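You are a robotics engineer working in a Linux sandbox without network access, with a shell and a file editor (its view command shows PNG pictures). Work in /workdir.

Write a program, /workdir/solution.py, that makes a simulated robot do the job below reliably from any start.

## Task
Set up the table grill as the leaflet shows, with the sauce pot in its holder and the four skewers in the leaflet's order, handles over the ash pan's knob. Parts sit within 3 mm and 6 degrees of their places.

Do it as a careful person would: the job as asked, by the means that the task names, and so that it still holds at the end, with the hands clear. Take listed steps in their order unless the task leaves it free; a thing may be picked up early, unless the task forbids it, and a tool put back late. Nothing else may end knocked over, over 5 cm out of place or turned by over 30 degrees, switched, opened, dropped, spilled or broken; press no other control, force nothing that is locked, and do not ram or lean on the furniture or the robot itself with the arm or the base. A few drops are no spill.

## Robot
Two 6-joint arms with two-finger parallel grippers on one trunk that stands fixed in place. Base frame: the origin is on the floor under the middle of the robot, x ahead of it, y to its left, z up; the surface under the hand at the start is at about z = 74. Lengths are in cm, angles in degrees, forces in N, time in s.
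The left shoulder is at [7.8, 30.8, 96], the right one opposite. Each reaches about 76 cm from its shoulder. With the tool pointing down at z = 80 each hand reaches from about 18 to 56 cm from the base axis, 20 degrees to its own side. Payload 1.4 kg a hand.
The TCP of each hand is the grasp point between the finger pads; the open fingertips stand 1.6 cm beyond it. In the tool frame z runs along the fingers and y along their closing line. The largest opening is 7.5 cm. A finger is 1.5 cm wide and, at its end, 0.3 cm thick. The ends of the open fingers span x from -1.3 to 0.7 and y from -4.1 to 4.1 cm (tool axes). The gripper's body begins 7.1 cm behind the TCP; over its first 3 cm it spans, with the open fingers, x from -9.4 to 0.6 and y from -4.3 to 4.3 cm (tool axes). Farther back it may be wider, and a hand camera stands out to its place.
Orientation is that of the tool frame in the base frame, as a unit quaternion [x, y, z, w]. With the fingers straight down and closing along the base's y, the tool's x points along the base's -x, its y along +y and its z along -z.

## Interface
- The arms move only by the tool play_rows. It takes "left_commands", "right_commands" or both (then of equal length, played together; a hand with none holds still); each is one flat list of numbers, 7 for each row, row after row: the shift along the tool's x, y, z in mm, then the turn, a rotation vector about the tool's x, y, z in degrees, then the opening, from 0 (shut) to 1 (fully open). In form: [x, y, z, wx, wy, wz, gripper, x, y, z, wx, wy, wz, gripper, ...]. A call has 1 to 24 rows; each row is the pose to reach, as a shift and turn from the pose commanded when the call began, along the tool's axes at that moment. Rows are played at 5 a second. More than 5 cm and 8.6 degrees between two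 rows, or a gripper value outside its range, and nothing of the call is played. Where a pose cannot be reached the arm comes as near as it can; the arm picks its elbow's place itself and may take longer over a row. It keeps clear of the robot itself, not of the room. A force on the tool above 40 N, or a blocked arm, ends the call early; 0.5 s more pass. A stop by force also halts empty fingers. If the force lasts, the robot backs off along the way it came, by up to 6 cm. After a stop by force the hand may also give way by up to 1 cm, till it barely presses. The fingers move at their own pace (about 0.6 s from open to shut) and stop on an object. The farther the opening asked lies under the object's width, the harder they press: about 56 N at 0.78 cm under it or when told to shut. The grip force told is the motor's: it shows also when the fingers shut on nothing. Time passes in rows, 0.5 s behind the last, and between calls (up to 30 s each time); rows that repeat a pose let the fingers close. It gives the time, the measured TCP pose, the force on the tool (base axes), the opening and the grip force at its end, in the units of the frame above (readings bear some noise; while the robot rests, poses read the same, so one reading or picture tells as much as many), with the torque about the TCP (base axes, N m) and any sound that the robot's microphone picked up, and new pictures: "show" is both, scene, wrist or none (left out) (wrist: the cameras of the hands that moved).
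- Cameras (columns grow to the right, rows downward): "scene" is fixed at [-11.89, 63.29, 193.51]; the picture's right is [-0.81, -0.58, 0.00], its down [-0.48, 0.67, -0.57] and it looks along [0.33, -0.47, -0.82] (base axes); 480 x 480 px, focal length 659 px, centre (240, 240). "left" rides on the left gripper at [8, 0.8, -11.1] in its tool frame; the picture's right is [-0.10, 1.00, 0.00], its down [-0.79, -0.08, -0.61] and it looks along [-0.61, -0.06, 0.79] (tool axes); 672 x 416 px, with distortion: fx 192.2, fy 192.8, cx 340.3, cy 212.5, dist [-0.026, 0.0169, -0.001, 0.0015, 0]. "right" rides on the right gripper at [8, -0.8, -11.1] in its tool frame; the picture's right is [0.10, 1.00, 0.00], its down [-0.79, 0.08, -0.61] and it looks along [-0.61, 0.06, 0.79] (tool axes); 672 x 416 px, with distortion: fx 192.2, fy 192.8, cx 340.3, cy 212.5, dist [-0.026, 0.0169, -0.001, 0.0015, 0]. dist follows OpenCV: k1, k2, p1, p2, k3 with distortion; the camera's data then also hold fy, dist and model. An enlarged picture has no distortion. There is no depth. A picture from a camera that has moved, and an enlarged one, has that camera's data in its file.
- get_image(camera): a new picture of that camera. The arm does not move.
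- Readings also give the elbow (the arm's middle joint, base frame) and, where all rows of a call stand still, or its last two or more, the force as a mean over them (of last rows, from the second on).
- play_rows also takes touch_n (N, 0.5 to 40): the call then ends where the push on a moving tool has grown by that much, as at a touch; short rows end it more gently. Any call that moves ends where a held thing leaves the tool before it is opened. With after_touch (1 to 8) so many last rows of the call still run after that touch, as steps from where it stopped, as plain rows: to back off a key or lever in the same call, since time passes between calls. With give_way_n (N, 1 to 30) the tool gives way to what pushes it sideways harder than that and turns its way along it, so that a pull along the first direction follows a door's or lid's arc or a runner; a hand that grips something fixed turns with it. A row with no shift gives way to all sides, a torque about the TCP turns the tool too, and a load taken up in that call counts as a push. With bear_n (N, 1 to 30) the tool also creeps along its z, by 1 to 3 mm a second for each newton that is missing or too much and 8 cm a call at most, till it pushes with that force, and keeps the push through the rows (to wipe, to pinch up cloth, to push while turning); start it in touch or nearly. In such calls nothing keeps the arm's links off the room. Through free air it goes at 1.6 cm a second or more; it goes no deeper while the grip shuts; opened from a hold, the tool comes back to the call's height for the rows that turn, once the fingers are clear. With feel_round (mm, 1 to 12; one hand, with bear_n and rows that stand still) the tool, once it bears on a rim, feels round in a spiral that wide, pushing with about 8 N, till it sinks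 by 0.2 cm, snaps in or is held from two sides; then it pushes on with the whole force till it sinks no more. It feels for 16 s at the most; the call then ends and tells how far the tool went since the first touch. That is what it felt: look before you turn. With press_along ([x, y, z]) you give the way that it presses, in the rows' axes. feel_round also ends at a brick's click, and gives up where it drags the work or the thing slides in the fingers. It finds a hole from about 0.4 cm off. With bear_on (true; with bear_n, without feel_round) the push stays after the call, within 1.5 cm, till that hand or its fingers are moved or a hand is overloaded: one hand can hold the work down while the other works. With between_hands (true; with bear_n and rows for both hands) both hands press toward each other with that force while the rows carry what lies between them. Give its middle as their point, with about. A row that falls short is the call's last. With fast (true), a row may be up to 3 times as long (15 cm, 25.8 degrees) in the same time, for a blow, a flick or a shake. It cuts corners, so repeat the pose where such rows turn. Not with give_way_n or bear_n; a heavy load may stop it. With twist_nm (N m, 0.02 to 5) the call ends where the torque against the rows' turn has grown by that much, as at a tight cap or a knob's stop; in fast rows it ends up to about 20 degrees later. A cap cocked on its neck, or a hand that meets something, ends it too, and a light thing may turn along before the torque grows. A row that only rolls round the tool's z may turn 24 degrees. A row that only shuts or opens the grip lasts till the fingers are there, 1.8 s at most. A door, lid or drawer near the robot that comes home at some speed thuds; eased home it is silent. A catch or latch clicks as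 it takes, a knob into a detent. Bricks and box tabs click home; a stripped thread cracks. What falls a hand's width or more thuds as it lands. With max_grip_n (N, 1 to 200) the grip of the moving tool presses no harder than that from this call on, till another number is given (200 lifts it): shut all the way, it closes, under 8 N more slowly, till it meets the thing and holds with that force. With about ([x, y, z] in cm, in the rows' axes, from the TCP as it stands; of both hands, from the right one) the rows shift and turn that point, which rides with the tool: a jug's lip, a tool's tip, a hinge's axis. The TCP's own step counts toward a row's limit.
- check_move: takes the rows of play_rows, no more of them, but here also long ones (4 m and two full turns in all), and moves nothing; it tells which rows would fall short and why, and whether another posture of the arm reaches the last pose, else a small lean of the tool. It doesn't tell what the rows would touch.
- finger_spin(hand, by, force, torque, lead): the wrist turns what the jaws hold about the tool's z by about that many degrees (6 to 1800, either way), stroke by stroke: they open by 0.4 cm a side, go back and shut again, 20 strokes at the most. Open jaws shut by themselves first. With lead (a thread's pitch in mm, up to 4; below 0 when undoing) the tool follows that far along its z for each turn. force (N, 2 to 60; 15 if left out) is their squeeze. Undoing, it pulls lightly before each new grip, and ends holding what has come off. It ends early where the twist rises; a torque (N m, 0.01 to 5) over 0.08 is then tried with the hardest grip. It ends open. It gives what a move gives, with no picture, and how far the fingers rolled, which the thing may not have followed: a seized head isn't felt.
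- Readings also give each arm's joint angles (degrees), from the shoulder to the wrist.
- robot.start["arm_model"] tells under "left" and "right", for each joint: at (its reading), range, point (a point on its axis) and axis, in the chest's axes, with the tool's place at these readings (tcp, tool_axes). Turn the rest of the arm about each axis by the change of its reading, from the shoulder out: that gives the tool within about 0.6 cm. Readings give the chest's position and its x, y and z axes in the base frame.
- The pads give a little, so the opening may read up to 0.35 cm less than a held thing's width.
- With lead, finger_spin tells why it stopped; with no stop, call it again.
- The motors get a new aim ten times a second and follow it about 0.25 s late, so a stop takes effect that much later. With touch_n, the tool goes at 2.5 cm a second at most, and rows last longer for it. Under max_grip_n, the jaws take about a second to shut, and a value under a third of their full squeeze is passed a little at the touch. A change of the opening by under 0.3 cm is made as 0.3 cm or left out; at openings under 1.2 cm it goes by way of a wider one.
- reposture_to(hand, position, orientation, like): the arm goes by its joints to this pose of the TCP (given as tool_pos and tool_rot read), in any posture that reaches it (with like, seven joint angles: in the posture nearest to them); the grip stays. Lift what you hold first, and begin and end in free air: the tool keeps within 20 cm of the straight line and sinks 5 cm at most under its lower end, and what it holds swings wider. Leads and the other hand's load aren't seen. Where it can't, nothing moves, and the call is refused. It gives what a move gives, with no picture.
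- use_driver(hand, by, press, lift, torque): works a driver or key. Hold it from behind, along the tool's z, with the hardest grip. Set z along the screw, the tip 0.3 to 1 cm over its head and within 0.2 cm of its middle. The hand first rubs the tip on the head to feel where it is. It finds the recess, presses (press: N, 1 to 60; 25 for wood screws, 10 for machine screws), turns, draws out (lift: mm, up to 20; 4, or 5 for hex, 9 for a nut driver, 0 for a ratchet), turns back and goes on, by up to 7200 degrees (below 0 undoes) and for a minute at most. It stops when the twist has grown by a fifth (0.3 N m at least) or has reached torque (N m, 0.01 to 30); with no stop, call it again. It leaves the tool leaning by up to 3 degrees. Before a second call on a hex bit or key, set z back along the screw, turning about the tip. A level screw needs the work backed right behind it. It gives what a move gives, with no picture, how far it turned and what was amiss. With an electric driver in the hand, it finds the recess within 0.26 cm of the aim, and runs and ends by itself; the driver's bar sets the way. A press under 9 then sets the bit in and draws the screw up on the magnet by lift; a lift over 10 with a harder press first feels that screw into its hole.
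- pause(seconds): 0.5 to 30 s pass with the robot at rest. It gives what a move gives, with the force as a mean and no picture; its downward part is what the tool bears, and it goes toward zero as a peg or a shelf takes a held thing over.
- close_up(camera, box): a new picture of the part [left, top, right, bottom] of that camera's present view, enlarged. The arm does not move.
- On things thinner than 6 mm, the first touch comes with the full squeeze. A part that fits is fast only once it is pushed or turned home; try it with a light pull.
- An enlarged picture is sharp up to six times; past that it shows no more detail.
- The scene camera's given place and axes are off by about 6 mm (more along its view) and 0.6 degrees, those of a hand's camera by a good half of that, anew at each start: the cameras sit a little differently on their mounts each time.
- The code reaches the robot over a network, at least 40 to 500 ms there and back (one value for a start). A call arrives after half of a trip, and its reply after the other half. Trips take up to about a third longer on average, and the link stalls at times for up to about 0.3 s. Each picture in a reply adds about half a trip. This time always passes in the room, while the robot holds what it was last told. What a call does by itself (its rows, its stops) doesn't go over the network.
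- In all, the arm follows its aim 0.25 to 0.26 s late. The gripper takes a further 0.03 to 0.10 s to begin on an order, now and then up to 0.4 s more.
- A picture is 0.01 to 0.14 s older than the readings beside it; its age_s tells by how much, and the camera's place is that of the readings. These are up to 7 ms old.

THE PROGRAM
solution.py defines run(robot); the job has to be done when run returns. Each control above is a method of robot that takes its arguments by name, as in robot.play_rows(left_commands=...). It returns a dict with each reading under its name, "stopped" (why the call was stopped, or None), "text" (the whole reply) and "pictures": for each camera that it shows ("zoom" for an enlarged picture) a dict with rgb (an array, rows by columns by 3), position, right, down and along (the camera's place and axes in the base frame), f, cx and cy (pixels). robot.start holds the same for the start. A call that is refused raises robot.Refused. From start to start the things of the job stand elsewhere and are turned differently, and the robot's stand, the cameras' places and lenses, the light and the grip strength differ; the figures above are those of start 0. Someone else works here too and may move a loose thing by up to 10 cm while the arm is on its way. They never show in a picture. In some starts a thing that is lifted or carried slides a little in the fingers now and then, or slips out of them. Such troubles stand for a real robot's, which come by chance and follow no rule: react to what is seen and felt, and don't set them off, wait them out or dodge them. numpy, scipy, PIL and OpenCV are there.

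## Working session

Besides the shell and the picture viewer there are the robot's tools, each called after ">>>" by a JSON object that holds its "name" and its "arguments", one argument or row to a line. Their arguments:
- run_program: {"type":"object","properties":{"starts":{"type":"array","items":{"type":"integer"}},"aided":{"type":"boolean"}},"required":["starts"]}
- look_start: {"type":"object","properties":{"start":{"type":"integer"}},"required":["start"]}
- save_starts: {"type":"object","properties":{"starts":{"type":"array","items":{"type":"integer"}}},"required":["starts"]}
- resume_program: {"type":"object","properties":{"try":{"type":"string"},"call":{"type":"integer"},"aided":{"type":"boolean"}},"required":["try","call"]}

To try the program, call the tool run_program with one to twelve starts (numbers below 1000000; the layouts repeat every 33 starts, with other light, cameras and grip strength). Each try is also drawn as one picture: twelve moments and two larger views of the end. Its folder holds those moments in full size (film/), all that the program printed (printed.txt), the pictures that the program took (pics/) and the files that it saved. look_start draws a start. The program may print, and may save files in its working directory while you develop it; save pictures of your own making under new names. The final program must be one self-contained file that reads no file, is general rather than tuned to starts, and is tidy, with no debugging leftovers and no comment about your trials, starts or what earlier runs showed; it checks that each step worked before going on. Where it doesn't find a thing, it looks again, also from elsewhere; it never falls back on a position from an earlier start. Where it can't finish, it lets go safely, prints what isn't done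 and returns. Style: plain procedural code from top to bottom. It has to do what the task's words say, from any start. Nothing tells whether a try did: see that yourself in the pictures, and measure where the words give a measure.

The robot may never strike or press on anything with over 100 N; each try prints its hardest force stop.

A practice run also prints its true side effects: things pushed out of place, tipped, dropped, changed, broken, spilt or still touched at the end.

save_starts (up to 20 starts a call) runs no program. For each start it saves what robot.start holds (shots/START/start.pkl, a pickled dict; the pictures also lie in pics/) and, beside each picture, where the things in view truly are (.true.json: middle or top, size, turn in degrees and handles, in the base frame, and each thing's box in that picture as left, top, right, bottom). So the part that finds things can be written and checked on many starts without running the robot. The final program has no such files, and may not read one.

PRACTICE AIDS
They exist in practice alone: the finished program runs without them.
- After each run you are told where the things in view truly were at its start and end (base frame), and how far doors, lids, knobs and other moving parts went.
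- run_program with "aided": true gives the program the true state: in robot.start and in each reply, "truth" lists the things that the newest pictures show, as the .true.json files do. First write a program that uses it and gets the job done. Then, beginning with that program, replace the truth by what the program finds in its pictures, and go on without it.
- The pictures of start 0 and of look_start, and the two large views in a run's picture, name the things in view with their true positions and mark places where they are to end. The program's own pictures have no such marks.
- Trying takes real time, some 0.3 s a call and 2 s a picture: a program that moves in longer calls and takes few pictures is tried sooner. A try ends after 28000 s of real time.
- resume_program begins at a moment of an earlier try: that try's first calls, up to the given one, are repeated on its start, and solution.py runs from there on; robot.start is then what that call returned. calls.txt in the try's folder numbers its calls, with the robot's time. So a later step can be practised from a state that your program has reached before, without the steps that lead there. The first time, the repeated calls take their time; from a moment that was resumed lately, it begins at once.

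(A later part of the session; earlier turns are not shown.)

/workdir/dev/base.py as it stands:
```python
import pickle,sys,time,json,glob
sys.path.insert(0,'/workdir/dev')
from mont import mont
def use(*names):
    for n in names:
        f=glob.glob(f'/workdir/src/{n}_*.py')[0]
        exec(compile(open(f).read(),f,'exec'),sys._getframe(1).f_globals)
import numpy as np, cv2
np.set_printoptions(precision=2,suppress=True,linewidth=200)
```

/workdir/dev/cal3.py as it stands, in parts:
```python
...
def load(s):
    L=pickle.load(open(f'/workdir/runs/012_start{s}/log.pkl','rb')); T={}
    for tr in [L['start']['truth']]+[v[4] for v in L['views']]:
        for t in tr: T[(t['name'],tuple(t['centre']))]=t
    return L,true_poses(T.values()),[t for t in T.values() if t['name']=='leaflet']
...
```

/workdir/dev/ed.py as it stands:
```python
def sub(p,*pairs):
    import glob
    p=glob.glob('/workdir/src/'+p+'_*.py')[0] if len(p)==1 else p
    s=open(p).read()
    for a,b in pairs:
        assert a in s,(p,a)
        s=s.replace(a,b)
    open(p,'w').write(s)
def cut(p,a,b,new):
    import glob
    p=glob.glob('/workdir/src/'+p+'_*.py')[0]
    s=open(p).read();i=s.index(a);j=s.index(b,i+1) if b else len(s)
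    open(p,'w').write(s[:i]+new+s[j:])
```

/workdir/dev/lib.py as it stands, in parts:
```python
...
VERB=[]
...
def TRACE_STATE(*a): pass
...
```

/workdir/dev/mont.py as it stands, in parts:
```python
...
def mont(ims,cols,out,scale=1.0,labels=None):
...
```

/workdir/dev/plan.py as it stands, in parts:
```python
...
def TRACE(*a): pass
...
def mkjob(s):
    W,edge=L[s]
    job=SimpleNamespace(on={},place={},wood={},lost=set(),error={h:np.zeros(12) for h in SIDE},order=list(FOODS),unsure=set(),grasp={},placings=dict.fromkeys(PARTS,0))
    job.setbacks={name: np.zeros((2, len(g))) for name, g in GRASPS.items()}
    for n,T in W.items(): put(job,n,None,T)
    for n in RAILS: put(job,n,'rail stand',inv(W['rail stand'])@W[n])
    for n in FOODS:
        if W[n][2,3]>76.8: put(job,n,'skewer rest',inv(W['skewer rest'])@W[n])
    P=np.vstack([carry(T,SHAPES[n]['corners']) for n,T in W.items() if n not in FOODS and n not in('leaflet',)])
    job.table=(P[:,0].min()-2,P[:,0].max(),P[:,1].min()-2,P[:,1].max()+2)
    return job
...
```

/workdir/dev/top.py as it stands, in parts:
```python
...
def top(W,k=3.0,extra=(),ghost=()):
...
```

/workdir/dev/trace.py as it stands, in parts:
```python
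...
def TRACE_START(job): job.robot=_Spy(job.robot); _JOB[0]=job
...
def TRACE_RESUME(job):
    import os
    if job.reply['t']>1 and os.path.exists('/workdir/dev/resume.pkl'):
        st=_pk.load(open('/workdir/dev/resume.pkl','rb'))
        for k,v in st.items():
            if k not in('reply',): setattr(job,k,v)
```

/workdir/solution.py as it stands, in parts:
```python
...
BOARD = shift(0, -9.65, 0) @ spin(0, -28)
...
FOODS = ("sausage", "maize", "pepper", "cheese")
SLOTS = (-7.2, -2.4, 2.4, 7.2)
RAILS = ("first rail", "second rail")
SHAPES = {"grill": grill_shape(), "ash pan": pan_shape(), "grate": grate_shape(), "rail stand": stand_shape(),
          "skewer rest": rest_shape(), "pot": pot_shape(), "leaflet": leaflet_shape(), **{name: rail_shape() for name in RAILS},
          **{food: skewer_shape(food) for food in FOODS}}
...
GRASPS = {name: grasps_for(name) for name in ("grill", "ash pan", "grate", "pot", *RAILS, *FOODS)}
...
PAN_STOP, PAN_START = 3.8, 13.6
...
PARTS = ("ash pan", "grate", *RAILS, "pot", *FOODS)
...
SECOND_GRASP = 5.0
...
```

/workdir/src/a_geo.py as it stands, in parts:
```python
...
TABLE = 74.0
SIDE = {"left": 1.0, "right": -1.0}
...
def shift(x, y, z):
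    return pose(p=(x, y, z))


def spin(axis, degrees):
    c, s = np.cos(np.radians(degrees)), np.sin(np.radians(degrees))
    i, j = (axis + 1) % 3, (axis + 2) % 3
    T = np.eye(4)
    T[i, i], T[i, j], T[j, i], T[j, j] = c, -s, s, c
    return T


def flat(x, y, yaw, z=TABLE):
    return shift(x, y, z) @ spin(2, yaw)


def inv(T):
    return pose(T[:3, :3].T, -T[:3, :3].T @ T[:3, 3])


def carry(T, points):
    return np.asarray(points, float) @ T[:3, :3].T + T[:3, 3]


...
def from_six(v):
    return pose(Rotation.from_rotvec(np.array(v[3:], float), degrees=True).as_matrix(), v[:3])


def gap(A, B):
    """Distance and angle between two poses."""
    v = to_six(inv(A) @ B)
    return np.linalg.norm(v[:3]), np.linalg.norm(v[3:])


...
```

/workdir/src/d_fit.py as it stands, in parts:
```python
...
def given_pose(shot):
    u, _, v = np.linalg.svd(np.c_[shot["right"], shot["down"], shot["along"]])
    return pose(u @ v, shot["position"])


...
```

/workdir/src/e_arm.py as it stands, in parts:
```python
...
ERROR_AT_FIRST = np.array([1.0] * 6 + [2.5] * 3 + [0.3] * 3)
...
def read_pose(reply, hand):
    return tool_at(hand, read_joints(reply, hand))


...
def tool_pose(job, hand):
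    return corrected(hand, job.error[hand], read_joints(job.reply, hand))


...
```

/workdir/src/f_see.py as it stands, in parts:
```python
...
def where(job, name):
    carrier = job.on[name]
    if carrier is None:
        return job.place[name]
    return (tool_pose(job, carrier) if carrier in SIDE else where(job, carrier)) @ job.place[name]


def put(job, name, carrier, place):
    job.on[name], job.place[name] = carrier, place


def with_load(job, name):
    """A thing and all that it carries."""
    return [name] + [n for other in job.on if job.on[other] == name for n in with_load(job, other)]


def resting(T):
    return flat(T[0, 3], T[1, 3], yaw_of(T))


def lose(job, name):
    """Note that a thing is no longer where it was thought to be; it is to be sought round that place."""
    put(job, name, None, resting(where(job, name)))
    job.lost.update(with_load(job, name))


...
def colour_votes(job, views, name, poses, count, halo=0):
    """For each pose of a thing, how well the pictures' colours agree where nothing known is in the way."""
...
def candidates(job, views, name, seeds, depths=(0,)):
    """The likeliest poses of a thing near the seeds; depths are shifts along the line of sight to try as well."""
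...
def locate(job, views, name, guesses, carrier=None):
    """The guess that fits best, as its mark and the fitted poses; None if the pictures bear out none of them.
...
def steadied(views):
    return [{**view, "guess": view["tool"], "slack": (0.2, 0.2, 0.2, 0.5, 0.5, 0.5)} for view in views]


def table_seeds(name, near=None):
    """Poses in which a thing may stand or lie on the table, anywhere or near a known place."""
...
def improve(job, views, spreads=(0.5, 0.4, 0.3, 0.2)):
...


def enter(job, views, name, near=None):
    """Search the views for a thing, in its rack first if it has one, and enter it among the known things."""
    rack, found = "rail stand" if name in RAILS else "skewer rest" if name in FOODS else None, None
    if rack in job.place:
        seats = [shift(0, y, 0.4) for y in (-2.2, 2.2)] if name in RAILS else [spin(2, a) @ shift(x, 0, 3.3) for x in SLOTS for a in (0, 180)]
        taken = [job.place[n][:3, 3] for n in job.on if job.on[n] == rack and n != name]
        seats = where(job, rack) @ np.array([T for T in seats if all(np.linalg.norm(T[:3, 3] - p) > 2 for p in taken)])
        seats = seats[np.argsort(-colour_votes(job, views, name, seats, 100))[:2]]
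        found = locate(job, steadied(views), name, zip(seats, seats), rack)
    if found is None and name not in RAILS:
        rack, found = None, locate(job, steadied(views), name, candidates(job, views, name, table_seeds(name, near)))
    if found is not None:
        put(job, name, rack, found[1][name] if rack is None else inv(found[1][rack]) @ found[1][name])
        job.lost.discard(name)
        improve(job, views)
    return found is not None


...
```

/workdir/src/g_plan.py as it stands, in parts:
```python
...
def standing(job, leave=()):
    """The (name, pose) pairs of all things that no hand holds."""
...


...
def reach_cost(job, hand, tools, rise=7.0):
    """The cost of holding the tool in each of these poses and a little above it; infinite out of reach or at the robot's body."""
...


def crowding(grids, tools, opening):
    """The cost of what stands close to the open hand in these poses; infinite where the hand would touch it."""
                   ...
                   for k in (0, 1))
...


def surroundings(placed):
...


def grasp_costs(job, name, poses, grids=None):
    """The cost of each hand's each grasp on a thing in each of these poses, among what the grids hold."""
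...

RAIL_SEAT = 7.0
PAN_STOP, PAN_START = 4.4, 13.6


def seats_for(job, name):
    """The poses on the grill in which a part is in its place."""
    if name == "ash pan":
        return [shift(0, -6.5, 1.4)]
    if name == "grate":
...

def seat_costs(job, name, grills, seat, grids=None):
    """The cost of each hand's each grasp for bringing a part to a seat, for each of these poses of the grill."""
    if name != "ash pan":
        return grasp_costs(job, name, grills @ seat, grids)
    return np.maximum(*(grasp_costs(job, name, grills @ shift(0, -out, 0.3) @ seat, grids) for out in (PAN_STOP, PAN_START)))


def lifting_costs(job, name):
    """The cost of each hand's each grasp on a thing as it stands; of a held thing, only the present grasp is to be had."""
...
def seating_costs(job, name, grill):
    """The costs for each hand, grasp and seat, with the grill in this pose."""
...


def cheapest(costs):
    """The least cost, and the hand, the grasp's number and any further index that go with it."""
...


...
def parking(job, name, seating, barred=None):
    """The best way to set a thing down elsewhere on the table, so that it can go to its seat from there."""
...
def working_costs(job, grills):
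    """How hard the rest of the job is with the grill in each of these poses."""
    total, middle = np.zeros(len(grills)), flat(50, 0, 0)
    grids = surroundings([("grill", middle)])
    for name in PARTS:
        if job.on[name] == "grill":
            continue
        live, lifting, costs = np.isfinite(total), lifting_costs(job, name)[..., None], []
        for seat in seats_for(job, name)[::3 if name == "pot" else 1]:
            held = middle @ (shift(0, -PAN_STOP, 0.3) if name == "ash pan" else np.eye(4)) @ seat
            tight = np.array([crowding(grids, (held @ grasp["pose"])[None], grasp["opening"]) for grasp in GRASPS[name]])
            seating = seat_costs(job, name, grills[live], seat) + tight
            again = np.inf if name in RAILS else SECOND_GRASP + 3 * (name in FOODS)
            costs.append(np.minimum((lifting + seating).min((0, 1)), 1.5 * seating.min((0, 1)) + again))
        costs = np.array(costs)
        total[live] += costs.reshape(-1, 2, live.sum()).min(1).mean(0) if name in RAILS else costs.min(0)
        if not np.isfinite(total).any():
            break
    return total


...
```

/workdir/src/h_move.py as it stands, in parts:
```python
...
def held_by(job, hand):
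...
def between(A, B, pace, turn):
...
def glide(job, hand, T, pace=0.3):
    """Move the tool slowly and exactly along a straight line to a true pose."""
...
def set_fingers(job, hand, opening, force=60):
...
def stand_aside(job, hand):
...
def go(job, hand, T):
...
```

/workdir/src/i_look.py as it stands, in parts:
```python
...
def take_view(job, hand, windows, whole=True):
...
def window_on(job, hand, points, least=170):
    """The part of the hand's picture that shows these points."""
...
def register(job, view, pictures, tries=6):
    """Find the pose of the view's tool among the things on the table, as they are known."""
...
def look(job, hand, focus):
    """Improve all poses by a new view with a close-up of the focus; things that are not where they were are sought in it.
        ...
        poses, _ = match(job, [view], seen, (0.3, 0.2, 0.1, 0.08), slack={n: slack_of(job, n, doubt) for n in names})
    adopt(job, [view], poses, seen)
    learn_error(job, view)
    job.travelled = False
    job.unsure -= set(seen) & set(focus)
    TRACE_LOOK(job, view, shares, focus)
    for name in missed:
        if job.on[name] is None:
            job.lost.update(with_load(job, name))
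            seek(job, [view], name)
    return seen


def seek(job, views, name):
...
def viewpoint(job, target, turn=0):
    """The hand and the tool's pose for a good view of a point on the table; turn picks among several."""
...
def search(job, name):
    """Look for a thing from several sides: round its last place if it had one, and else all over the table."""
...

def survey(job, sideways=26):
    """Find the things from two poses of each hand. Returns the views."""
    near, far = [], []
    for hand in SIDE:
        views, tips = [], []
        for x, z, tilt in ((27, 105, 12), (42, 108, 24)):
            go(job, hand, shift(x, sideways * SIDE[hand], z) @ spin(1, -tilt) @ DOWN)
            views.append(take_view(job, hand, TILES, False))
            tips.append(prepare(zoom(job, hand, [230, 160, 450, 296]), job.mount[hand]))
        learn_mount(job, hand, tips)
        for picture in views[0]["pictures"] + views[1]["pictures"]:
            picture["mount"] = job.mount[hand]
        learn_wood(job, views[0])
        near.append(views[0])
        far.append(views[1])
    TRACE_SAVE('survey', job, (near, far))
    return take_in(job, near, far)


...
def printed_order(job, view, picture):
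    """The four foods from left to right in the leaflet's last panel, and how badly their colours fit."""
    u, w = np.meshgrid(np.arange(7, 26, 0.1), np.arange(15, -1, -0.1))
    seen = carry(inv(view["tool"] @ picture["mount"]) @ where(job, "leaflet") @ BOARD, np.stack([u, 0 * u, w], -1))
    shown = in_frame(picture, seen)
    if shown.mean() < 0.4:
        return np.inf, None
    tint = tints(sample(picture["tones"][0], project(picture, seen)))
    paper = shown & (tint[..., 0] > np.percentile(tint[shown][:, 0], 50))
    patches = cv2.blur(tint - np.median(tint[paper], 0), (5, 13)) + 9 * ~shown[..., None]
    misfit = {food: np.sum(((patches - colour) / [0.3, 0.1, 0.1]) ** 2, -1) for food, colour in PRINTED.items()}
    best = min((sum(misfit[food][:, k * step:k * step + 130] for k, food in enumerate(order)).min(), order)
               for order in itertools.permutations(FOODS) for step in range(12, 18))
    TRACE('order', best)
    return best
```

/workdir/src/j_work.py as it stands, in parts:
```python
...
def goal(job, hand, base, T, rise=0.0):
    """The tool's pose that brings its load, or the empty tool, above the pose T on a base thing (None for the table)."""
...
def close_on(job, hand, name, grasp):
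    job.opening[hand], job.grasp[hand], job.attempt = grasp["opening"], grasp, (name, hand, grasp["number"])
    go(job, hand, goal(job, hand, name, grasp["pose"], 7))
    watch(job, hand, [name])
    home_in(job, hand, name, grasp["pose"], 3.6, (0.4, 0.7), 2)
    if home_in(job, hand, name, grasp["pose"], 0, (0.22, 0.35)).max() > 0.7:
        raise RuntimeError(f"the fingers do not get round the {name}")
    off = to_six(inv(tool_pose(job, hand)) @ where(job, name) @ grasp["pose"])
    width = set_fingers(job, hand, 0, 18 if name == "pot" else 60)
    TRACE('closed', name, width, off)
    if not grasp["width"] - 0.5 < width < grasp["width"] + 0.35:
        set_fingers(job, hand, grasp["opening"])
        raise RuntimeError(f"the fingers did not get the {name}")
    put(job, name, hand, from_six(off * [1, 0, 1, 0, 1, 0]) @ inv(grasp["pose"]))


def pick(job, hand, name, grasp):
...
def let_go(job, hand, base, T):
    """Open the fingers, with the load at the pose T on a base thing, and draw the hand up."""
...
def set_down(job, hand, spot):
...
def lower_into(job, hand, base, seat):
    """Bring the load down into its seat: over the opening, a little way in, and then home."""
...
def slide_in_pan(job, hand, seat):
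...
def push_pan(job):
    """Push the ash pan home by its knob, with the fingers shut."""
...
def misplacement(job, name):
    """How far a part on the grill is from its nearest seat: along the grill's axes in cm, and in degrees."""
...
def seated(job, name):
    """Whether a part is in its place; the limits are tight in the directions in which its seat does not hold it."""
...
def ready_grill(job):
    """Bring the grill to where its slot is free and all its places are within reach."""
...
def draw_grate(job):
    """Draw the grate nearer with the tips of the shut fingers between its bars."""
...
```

View /workdir/view/a.png

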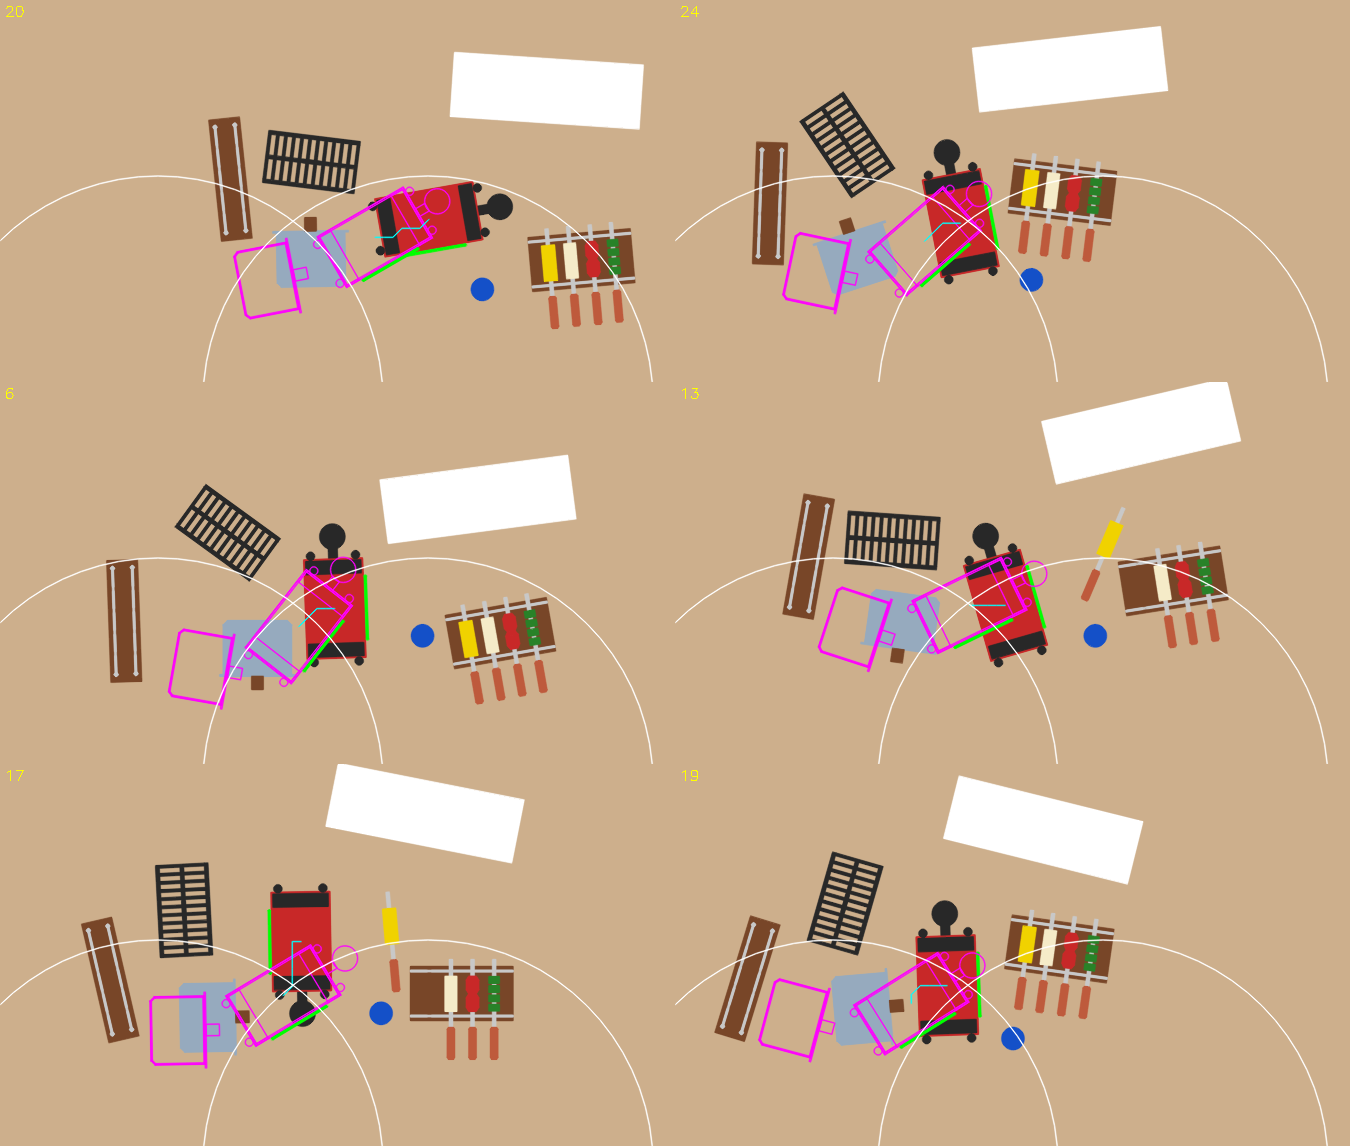

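```bash
cd /workdir/dev; cp -r ../src src_bak2; python3 - <<'E'
from ed import *
sub('g',("total, middle = np.zeros(len(grills)), flat(50, 0, 0)","total, middle = np.zeros(len(grills)), flat(85, 0, 0)"),
("""        live, lifting, costs = np.isfinite(total), lifting_costs(job, name)[..., None], []
""","""        live, lifting, costs = np.isfinite(total), lifting_costs(job, name)[..., None], []
        if not np.isfinite(lifting).any():
            beside = middle @ np.linalg.inv(grills[live]) @ where(job, name)
            lifting = (grasp_costs(job, name, where(job, name)[None], surroundings(standing(job, [name, "grill"])))
                       + [crowding(grids, beside @ grasp["pose"], grasp["opening"]) for grasp in GRASPS[name]])
"""),
("again = np.inf if name in RAILS else SECOND_GRASP + 3 * (name in FOODS)","again = np.inf if name in RAILS else SECOND_GRASP + 3 * (name in FOODS) + np.minimum(lifting.min((0, 1)), 15)"),
)
# seats move to the part that describes the things
cut('g','RAIL_SEAT = 7.0','def seat_costs','PAN_STOP, PAN_START = 4.4, 13.6\n\n\n')
sub('f',('''def enter(job, views, name, near=None):
    """Search the views for a thing, in its rack first if it has one, and enter it among the known things."""
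    rack, found = "rail stand" if name in RAILS else "skewer rest" if name in FOODS else None, None
    if rack in job.place:
        seats = [shift(0, y, 0.4) for y in (-2.2, 2.2)] if name in RAILS else [spin(2, a) @ shift(x, 0, 3.3) for x in SLOTS for a in (0, 180)]
        taken = [job.place[n][:3, 3] for n in job.on if job.on[n] == rack and n != name]
        seats = where(job, rack) @ np.array([T for T in seats if all(np.linalg.norm(T[:3, 3] - p) > 2 for p in taken)])
        seats = seats[np.argsort(-colour_votes(job, views, name, seats, 100))[:2]]
        found = locate(job, steadied(views), name, zip(seats, seats), rack)
    if found is None and name not in RAILS:
        rack, found = None, locate(job, steadied(views), name, candidates(job, views, name, table_seeds(name, near)))
    if found is not None:
        put(job, name, rack, found[1][name] if rack is None else inv(found[1][rack]) @ found[1][name])
''','''def seats_on(job, name, base):
    """The free poses in which the grill, the rail stand or the skewer rest can bear a part."""
    seats = {("ash pan", "grill"): [shift(0, -6.5, 1.4)],
             ("grate", "grill"): [shift(0, 0, 4.58) @ spin(2, a) for a in (0, 180)],
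             ("pot", "grill"): [shift(16, 0, 5.0) @ spin(2, a) for a in range(0, 360, 30)],
             ("rail", "grill"): [shift(0, y, 7.0) @ spin(2, a) for y in (-5, 5) for a in (0, 180)],
             ("rail", "rail stand"): [shift(0, y, 0.4) @ spin(2, a) for y in (-2.2, 2.2) for a in (0, 180)],
             ("skewer", "grill"): [shift(x, 0, 11.66) for x in SLOTS],
             ("skewer", "skewer rest"): [spin(2, a) @ shift(x, 0, 3.3) for x in SLOTS for a in (0, 180)]}
    kind, alike = ("rail", RAILS) if name in RAILS else ("skewer", FOODS) if name in FOODS else (name, ())
    taken = [job.place[n][:3, 3] for n in alike if n != name and job.on.get(n) == base]
    return [T for T in seats.get((kind, base), []) if all(np.linalg.norm(T[:3, 3] - p) > 2 for p in taken)]


def enter(job, views, name, near=None):
    """Search the views for a thing, first in the seats that it may have, and enter it among the known things."""
    base, found = None, None
    for base in ["rail stand", "skewer rest"] + ["grill"] * (name in job.handled):
        if base in job.place and seats_on(job, name, base):
            seats = where(job, base) @ np.array(seats_on(job, name, base))
            seats = seats[::2] if name in RAILS else seats[np.argsort(-colour_votes(job, views, name, seats, 100))[:2]]
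            found = locate(job, steadied(views), name, zip(seats, seats), base)
            if found is not None:
                break
    if found is None and name not in RAILS:
        base, found = None, locate(job, steadied(views), name, candidates(job, views, name, table_seeds(name, near)))
    if found is not None:
        put(job, name, base, found[1][name] if base is None else inv(found[1][base]) @ found[1][name])
'''),
("""    job.lost.update(with_load(job, name))


def blockers_of""","""    job.lost.update(with_load(job, name))
    job.unsure.add(name)


def blockers_of"""))
sub('g',('''PAN_STOP, PAN_START = 4.4, 13.6
''','''PAN_STOP, PAN_START = 4.4, 13.6


def seats_for(job, name):
    """The poses on the grill in which a part is in its place."""
    return [shift(SLOTS[job.order.index(name)], 0, 11.66)] if name in FOODS else seats_on(job, name, "grill")
'''))
sub('j',("""    put(job, name, hand, from_six(off * [1, 0, 1, 0, 1, 0]) @ inv(grasp["pose"]))
""","""    put(job, name, hand, from_six(off * [1, 0, 1, 0, 1, 0]) @ inv(grasp["pose"]))
    job.handled.add(name)
"""))
sub('i',("def survey(job, sideways=26):","def survey(job, sideways):"),
("""    TRACE('order', best)
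    return best
""","""    TRACE('order', best)
    return best


def read_order(job, views):
    \"\"\"Read the skewers' order in these views; where they don't show it clearly, look at the leaflet from other places.\"\"\"
    for turn in range(7):
        readings = [printed_order(job, view, picture) for view in views for picture in view["pictures"]]
        misfit, order = min(readings, key=lambda reading: reading[0], default=(np.inf, None))
        if misfit < 3 + 0.7 * turn:
            return order
        panel = carry(where(job, "leaflet") @ BOARD, [(u, 0, w) for u in (7, 24) for w in (0, 15)])
        hand, T = viewpoint(job, panel.mean(0), turn)
        go(job, hand, T)
        views = [take_view(job, hand, [window_on(job, hand, panel)])]
        register(job, views[0], views[0]["pictures"][:1])
        improve(job, views)
    raise RuntimeError("the leaflet cannot be read")
"""))
open('/workdir/src/z_run.py','w').write('''# ---------------------------------------------------------------- the job, step by step

THINGS = ("grill", "ash pan", "rail stand", "skewer rest", "grate", "pot", "leaflet", *RAILS, *FOODS)


def new_job(robot):
    start = robot.start
    job = SimpleNamespace(robot=robot, reply=start, on={}, place={}, lost=set(), unsure=set(), handled=set(), grasp={}, wood={},
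                          last_seen_at={}, views=[], travelled=True, attempt=None, order=None, table=None, ready=False, checked=False)
    job.placings = dict.fromkeys(PARTS, 0)
    job.setbacks = {name: np.zeros((2, len(grasps))) for name, grasps in GRASPS.items()}
    job.aim = {hand: read_pose(start, hand) for hand in SIDE}
    job.opening = {hand: 7.5 for hand in SIDE}
    job.error = {hand: np.zeros(12) for hand in SIDE}
    job.doubt = {hand: np.diag(ERROR_AT_FIRST ** 2) for hand in SIDE}
    start = {**start, "pictures": start.get("pictures") if start["t"] < 1 else {h: robot.get_image(camera=h)["pictures"][h] for h in SIDE}}  # TRACE
    job.mount = {hand: inv(job.aim[hand]) @ given_pose(start["pictures"][hand]) for hand in SIDE}
    job.lens = {hand: {"f": shot["f"], "centre": np.array([shot["cx"], shot["cy"]]), "size": np.array(shot["rgb"].shape[1::-1])}
                for hand, shot in start["pictures"].items()}
    TRACE_START(job)
    return job


def find_all(job):
    """Find every thing, the part of the table that they surely have under them, and the skewers' order."""
    for sideways in (26, 14, 36):
        job.views = job.views or survey(job, sideways)
    if not job.views:
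        raise RuntimeError("the grill is not to be found")
    for name in THINGS:
        if name not in job.place:
            search(job, name)
    corners = np.vstack([carry(where(job, name), SHAPES[name]["corners"]) for name in job.place if name not in ("leaflet", *FOODS)])
    job.table = corners[:, 0].min() - 2, corners[:, 0].max(), corners[:, 1].min() - 2, corners[:, 1].max() + 2
    job.order = read_order(job, job.views)
    job.views = []  # TRACE


def bring(job, name):
    """Take a part one step further toward its place."""
    if name == "ash pan" and job.on[name] == "grill":
        return push_pan(job)
    seating = seating_costs(job, name, where(job, "grill"))
    cost, hand, k, seat = cheapest(lifting_costs(job, name)[..., None] + seating)
    TRACE('bring', name, cost, hand, k, seat)
    if cost > SECOND_GRASP and name not in RAILS:
        detour, *move = parking(job, name, seating)
        if detour + SECOND_GRASP < cost:
            pick(job, move[0], name, move[1])
            return set_down(job, move[0], move[2])
    if not np.isfinite(cost):
        return draw_grate(job) if name == "grate" and np.isfinite(seating.min()) else ready_grill(job)
    seat = seats_for(job, name)[seat]
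    pick(job, hand, name, GRASPS[name][k])
    return slide_in_pan(job, hand, seat) if name == "ash pan" else lower_into(job, hand, "grill", seat)


def inspect(job):
    """Look over the finished grill, so that a part that was disturbed after its placing is noticed."""
    doubted = ["ash pan", "pot", *FOODS]
    job.unsure.update(doubted)
    for turn in range(3):
        hand, T = viewpoint(job, carry(where(job, "grill"), (0, -3, 9)), turn)
        go(job, hand, T)
        seen = look(job, hand, ["grill", *doubted])
        doubted = [name for name in doubted if name not in seen]
        if set(doubted) <= {"ash pan"}:
            break
    for name in set(doubted) - {"ash pan"}:
        lose(job, name)
    for name in PARTS:
        job.placings[name] += 1
    TRACE('inspected', [(name, misplacement(job, name)) for name in PARTS if job.on[name] == "grill"])
    job.checked = True


def next_step(job):
    """Do the next thing that the job needs. Returns whether there was one."""
    if job.order is None:
        find_all(job)
    name = next((name for name in PARTS if not seated(job, name)), None)
    TRACE_STATE(job, name)
    needed = ("grill", "rail stand", "skewer rest", *PARTS) if name == "ash pan" else ("grill", job.on.get(name), name)
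    lost = [thing for thing in needed if thing in job.lost]
    if lost:
        search(job, lost[0])
    elif not job.ready:
        ready_grill(job)
    elif name:
        job.checked = False
        bring(job, name)
        job.placings[name] += job.on[name] == "grill"
        TRACE('done', name, misplacement(job, name) if job.on[name] == "grill" else None)
    elif not job.checked:
        inspect(job)
    else:
        return False
    return True


def put_away(job, hand):
    """Set the hand's load down in a safe place: a rail in its stand, anything else on the table."""
    name = held_by(job, hand)
    if name in RAILS:
        seats = seats_on(job, name, "rail stand")
        costs = reach_cost(job, hand, np.array([goal(job, hand, "rail stand", seat) for seat in seats]))
        return lower_into(job, hand, "rail stand", seats[costs.argmin()])
    cost, _, _, spot = parking(job, name, np.zeros(job.setbacks[name].shape + (1,)))
    if not np.isfinite(cost):
        raise RuntimeError(f"there is no room to set the {name} down")
    return set_down(job, hand, spot)


def recover(job):
    """After a setback: mark the grasp that was tried, let the grill go, draw both hands up and put a troublesome load down."""
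    if job.attempt:
        name, hand, number = job.attempt
        job.setbacks[name][list(SIDE).index(hand), number] += 2
    for hand in SIDE:
        if held_by(job, hand) == "grill":
            let_go(job, hand, None, resting(where(job, "grill")))
        if tool_pose(job, hand)[2, 3] < TABLE + 20:
            glide(job, hand, shift(0, 0, 5) @ tool_pose(job, hand), 0.4)
        if held_by(job, hand) and not job.attempt:
            put_away(job, hand)


def clear_hand(job, hand):
    """Leave a hand empty and out of the way; a load that finds no better place is lowered till it rests on something."""
    if held_by(job, hand) and not tried(job, put_away, hand) and held_by(job, hand):
        tried(job, play, hand, between(job.aim[hand], shift(0, 0, TABLE + 1 - job.aim[hand][2, 3]) @ job.aim[hand], 0.5, 5), touch_n=8)
        if held_by(job, hand):
            lose(job, held_by(job, hand))
        set_fingers(job, hand, 5.5)
    stand_aside(job, hand)


def tried(job, action, *arguments, **options):
    """Run an action and tell whether it went through; a setback is printed."""
    try:
        action(job, *arguments, **options)
    except (RuntimeError, job.robot.Refused) as setback:
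        print("Setback:", setback)
        TRACE('TROUBLE', setback)
        return False
    return True


def work(job):
    while job.steps_left > 0:
        job.attempt, job.steps_left = None, job.steps_left - 1
        if not next_step(job):
            return


def run(robot):
    job = new_job(robot)
    job.steps_left = 45
    TRACE_RESUME(job)
    for _ in range(TROUBLES):
        if tried(job, work):
            break
        tried(job, recover)
    for hand in sorted(SIDE, key=lambda hand: held_by(job, hand) is None):
        tried(job, clear_hand, hand)
    undone = [name for name in PARTS if job.order is None or not seated(job, name)]
    print("Not in place: " + ", ".join(undone) if undone else "The grill is set up.")


TROUBLES = 5
''')
sub('plan.py',("unsure=set(),","unsure=set(),handled=set(),"))
E
grep -n "RAIL_SEAT" ../src/*.py; cat det.py lib.py; OMP_NUM_THREADS=1 python3 plan.py 28 2 26 29
```

```text
from lib import *
LAY=pickle.load(open('/workdir/dev/lays.pkl','rb'))
def test(a):
    run,s=a
    t0=time.time();VERB.clear();job,(near,far)=load_views(run,s);W=LAY[s%33][0]
    views=take_in(job,near,far)
    if not views: return f'{s} no grill'
    o=f'{s} views {len(views)} t {time.time()-t0:.0f} '
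    X=W['grill']@inv(where(job,'grill')); o+='frame %.1f %.1f '%gap(W['grill'],where(job,'grill'))
    for n in SHAPES:
        if n not in job.place: o+=f' NO {n};'
        elif n in W:
            c=[gap(X@where(job,n),W[m]@spin(2,a)) for m in (RAILS if n in RAILS else [n]) for a in ((0,180) if n in ('grate','rail stand','skewer rest',*RAILS) else (0,))]
            d,a=min(c,key=lambda g:g[0]+g[1]/5)
            if d>(0.8 if n!='leaflet' else 2) or (a>3 and n!='pot'): o+=f' {n} {d:.1f} {a:.0f};'
    open(f'/workdir/view/det{s}.txt','w').write('\n'.join(VERB)+'\n')
    mont([im[::-1,::-1] for v in views for im in draw(job,v)[::-1]],2,f'/workdir/view/det{s}.png')
    return o
if __name__=='__main__':
    from multiprocessing import Pool
    cv2.setNumThreads(1)
    A=[(f.split('/')[-2][:3],int(f.split('/')[-2].split('start')[1])) for r in sys.argv[1].split(',') for f in sorted(glob.glob(f'/workdir/runs/{int(r):03d}_start*/survey.pkl'))]
    if sys.argv[2:]: A=[a for a in A if str(a[1]) in sys.argv[2:]]
    with Pool(2) as p:
        for o in p.imap(test,A): print(o,flush=True)
from base import *
import glob as _g
for _f in sorted(_g.glob('/workdir/src/*.py')): exec(compile(open(_f).read(),_f,'exec'))
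from mot1 import true_poses,overlay,start_truth
VERB=[]
def TRACE(*a): VERB.append(' '.join(('%.2f'%x if isinstance(x,(float,np.floating)) else str(x)) for x in a))
def TRACE_LOOK(*a): pass
def TRACE_SAVE(*a): pass
def TRACE_STATE(*a): pass
def revive(v):
    for p in v['pictures']:
        if p['rgb'].ndim<3: p['rgb']=cv2.imdecode(p['rgb'],1)
        t=p['rgb'].astype(np.float32);p['tones']=[cv2.GaussianBlur(t,(0,0),s) for s in (0.8,1.6,3.2)]
    return v
def rd(run,s): return glob.glob(f'/workdir/runs/{int(run):03d}_*{s}')[0] if not os.path.exists(f'/workdir/runs/{int(run):03d}_start{s}') else f'/workdir/runs/{int(run):03d}_start{s}'
import os
def load_look(run,s,n):
    st,v,tr=pickle.load(open(rd(run,s)+f'/look{n}.pkl','rb'));return SimpleNamespace(**{'unsure':set(),**st}),revive(v),tr
def load_views(run,s,tag='survey'):
    st,vs,tr=pickle.load(open(rd(run,s)+f'/{tag}.pkl','rb'));return SimpleNamespace(**{'unsure':set(),**st}),[[revive(v) for v in x] for x in vs]
def draw(job,v,scale=1):
    return [np.ascontiguousarray(overlay(p,v['tool']@p['mount'],[(SHAPES[n],where(job,n)) for n in job.place],scale,[(v['cover'],v['tool'])])) for p in v['pictures']]
28 t 3.5 lift 0.0 1.0 0.2 0.2 0.0 0.0 inf 0.0 0.0 way 10 turn 80 d 9 work 11.8 [('pot', 'right')]
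2 t 1.6 lift 0.0 inf 0.0 0.0 0.0 0.0 0.0 0.2 0.0 way 5 turn 40 d 9 work 26.0 []
26 t 1.5 lift 0.5 inf 0.2 0.2 0.0 0.0 0.0 0.1 0.0 way 5 turn 20 d 11 work 26.9 [('ash pan', 'right')]
29 t 3.9 lift 0.0 0.5 0.0 0.0 0.0 0.0 0.0 0.0 0.0 way 5 turn 20 d 9 work 9.5 [('pot', 'left'), ('maize', 'right')]
```

```bash
cd /workdir/dev; sed -i "s/SimpleNamespace(\*\*{'unsure':set(),/SimpleNamespace(**{'unsure':set(),'handled':set(),/g" lib.py; cat > sim.py <<'E'
# planner-only walk through the whole job, motions stubbed
from lib import *
from top import top
L=pickle.load(open('lays.pkl','rb'))
import plan as P
def test(a):
    s,jit=a
    job=P.mkjob(s);rng=np.random.default_rng(s+100*jit);log=[]
    job.order=[str(f) for f in rng.permutation(FOODS)];job.ready=False;job.checked=True;job.opening={};job.attempt=None
    if jit:
        X=flat(*rng.normal(0,1.0,2),rng.normal(0,1.5),0)
        for n in job.place:
            if job.on[n] is None: job.place[n]=X@job.place[n]
    G=globals();snap=[]
    def pick(job,hand,name,grasp): job.h=(hand,name,grasp)
    def set_down(job,hand,spot): put(job,job.h[1],None,spot);log.append('park:'+job.h[1][:5])
    def lower_into(job,hand,base,seat): put(job,job.h[1],base,seat)
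    def drag_grill(job,way):
        total = np.cumsum(grasp_costs(job, "grill", way, surroundings(standing(job, ["grill"]))), 2)
        n=np.isfinite(total).sum(2).max()
        if n<2: raise RuntimeError('grill out of reach')
        job.place['grill']=way[n-1];log.append('drag%d'%n)
    class Done(Exception): pass
    def go(job,hand,T):
        f=sys._getframe(1).f_locals; job.place['grate']=f['end'];log.append('draw%.0f(%.1f)'%(gap(f['end'],f['here'])[0],f['best'][0]));raise Done
    G.update(pick=pick,set_down=set_down,lower_into=lower_into,slide_in_pan=lambda job,hand,seat:lower_into(job,hand,'grill',seat),drag_grill=drag_grill,go=go)
    VERB.clear()
    for k in range(25):
        try:
            if not next_step(job): break
        except Done: pass
        except RuntimeError as e: log.append('!!! '+str(e));break
    else: log.append('!!! LOOP')
    costs=[float(l.split()[-4]) for l in VERB if l.startswith('bring')]
    return f'{s}.{jit} '+' '.join(log)+' | '+' '.join('%.0f'%c for c in costs),top({n:where(job,n) for n in job.place},4.5)
if __name__=='__main__':
    from multiprocessing import Pool
    cv2.setNumThreads(1);ims=[];S=[(int(a.split('.')[0]),int((a+'.0').split('.')[1])) for a in sys.argv[1:] if a[0]!='j'] or [(s,int(j[1:])) for j in sys.argv[1:] or ['j0'] for s in range(33)]
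    with Pool(2) as p:
        for o,im in p.imap(test,S): print(o,flush=True);ims.append(im)
    mont(ims[:6],2,'/workdir/view/a.png',1,S[:6])
E
time OMP_NUM_THREADS=1 python3 sim.py
```

```text
multiprocessing.pool.RemoteTraceback: 
"""
Traceback (most recent call last):
  File "/workdir/dev/sim.py", line 30, in test
    if not next_step(job): break
           ~~~~~~~~~^^^^^
  File "/workdir/src/z_run.py", line 88, in next_step
    ready_grill(job)
    ~~~~~~~~~~~^^^^^
  File "/workdir/src/j_work.py", line 199, in ready_grill
    pick(job, hand, name, grasp)
    ~~~~^^^^^^^^^^^^^^^^^^^^^^^^
  File "/workdir/src/j_work.py", line 49, in pick
    close_on(job, hand, name, grasp)
    ~~~~~~~~^^^^^^^^^^^^^^^^^^^^^^^^
  File "/workdir/src/j_work.py", line 32, in close_on
    go(job, hand, goal(job, hand, name, grasp["pose"], 7))
    ~~^^^^^^^^^^^^^^^^^^^^^^^^^^^^^^^^^^^^^^^^^^^^^^^^^^^^
  File "/workdir/src/h_move.py", line 115, in go
    stand_aside(job, OTHER[hand])
    ~~~~~~~~~~~^^^^^^^^^^^^^^^^^^
  File "/workdir/src/h_move.py", line 110, in stand_aside
    if gap(tool_pose(job, hand), T)[0] > 6:
           ~~~~~~~~~^^^^^^^^^^^
  File "/workdir/src/e_arm.py", line 74, in tool_pose
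    return corrected(hand, job.error[hand], read_joints(job.reply, hand))
                                                        ^^^^^^^^^
AttributeError: 'types.SimpleNamespace' object has no attribute 'reply'. Did you mean: 'ready'?
"""

The above exception was the direct cause of the following exception:

Traceback (most recent call last):
  File "/workdir/dev/sim.py", line 40, in <module>
    for o,im in p.imap(test,S): print(o,flush=True);ims.append(im)
                ~~~~~~^^^^^^^^
AttributeError: 'types.SimpleNamespace' object has no attribute 'reply'

real	0m3.931s
user	0m6.105s
sys	0m0.299s
```

```bash
cd /workdir/dev; sed -i "s/G=globals();/G=next_step.__globals__;/" sim.py; time OMP_NUM_THREADS=1 python3 sim.py
```

```text
multiprocessing.pool.RemoteTraceback: 
"""
Traceback (most recent call last):
  File "/workdir/dev/sim.py", line 30, in test
    if not next_step(job): break
           ~~~~~~~~~^^^^^
  File "/workdir/src/z_run.py", line 95, in next_step
    inspect(job)
    ~~~~~~~^^^^^
  File "/workdir/src/z_run.py", line 63, in inspect
    hand, T = viewpoint(job, carry(where(job, "grill"), (0, -3, 9)), turn)
              ~~~~~~~~~^^^^^^^^^^^^^^^^^^^^^^^^^^^^^^^^^^^^^^^^^^^^^^^^^^^
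  File "/workdir/src/i_look.py", line 138, in viewpoint
    seen = (np.linalg.inv(tools @ job.mount[hand]) @ np.r_[target, 1])[:, :3]
                                  ^^^^^^^^^
AttributeError: 'types.SimpleNamespace' object has no attribute 'mount'
"""

The above exception was the direct cause of the following exception:

Traceback (most recent call last):
  File "/workdir/dev/sim.py", line 40, in <module>
    for o,im in p.imap(test,S): print(o,flush=True);ims.append(im)
                ~~~~~~^^^^^^^^
AttributeError: 'types.SimpleNamespace' object has no attribute 'mount'

real	0m4.650s
user	0m7.577s
sys	0m0.326s
```

```bash
cd /workdir/dev; sed -i "s/G.update(pick=pick,/G.update(inspect=lambda job:setattr(job,'checked',True),pick=pick,/" sim.py; time OMP_NUM_THREADS=1 python3 sim.py 2>&1 | tail -40
```

```text
0.0 park:pot drag3 | 3 2 1 1 0 0 0 0 0
1.0 park:pot !!! LOOP | 2 1 1 4 inf inf inf inf inf inf inf inf inf inf inf inf inf inf inf inf inf inf inf inf
2.0 drag5 draw10(1.2) | 1 inf 1 1 2 1 0 0 0 0
3.0 park:pot drag5 | 0 0 0 4 0 0 0 1 1
4.0 park:pot drag14 | 1 1 2 3 1 0 0 0 0
5.0 park:pot | 2 1 1 2 0 0 0 0 0
6.0 park:ash p drag5 | 5 2 0 0 1 0 0 0 0
7.0 park:pot drag13 drag5 | 2 2 1 1 0 0 0 0 0
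8.0 drag14 | 3 1 1 1 0 0 0 0 0
9.0 park:pot drag3 | 3 1 1 2 1 0 0 0 0
10.0 park:pot drag5 draw8(1.1) | 2 inf 1 1 2 0 0 0 0 0
11.0 park:pot drag8 !!! LOOP | inf inf inf inf inf inf inf inf inf inf inf inf inf inf inf inf inf inf inf inf inf inf inf inf
12.0 park:pot drag15 drag5 | 2 1 0 0 inf 2 0 2 0 0
13.0 park:ash p drag9 | 2 1 1 1 0 0 0 0 0
14.0 park:pot drag13 drag7 !!! the grate is out of reach | 1 inf
15.0 park:pot park:maize drag3 | 0 0 0 1 0 0 0 0 0
16.0 park:pot park:grate | 2 inf 1 1 1 0 0 0 0 0
17.0 park:ash p drag13 | 4 1 0 1 0 0 1 0 0
18.0 park:pot drag9 park:ash p | inf 0 1 1 1 0 0 0 0 0
19.0 park:ash p drag7 | 2 1 0 0 1 1 1 0 1
20.0 park:ash p drag7 | 3 2 1 1 0 0 0 0 0
21.0 park:ash p drag3 draw10(1.4) | 3 inf 1 1 2 1 0 0 0 0
22.0 park:pot drag15 draw4(1.1) | 0 inf 1 3 3 1 0 0 0 0
23.0 drag11 | 1 1 1 3 0 0 1 1 1
24.0 park:ash p drag7 | 4 1 0 0 1 0 0 0 0
25.0 drag3 draw4(1.8) | 1 inf 1 0 1 0 0 1 0 0
26.0 park:ash p drag5 draw10(2.0) | 3 inf 1 1 3 0 0 0 0 0
27.0 drag16 park:ash p | inf 0 1 1 1 2 0 0 0 0
28.0 park:pot drag10 park:ash p | inf 1 2 0 1 4 0 1 0 0
29.0 park:pot park:maize drag5 | 2 1 1 3 0 0 0 0 0
30.0 drag5 !!! LOOP | 2 1 1 1 inf inf inf inf inf inf inf inf inf inf inf inf inf inf inf inf inf inf inf inf
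31.0 park:pot drag5 draw6(1.1) | 3 inf 1 1 1 0 0 0 0 0
32.0 park:pot draw6(1.1) | 2 inf 1 1 4 0 0 0 0 0
real	2m3.283s
user	3m29.746s
sys	0m3.276s
```

```bash
cd /workdir/dev; OMP_NUM_THREADS=1 python3 sim.py 1 30 11 14 18 28 2>&1 | tail -40
```

```text
1.0 park:pot !!! LOOP | 2 1 1 4 inf inf inf inf inf inf inf inf inf inf inf inf inf inf inf inf inf inf inf inf
30.0 drag5 !!! LOOP | 2 1 1 1 inf inf inf inf inf inf inf inf inf inf inf inf inf inf inf inf inf inf inf inf
11.0 park:pot drag8 !!! LOOP | inf inf inf inf inf inf inf inf inf inf inf inf inf inf inf inf inf inf inf inf inf inf inf inf
14.0 park:pot drag13 drag7 !!! the grate is out of reach | 1 inf
18.0 park:pot drag9 park:ash p | inf 0 1 1 1 0 0 0 0 0
28.0 park:pot drag10 park:ash p | inf 1 2 0 1 4 0 1 0 0
```

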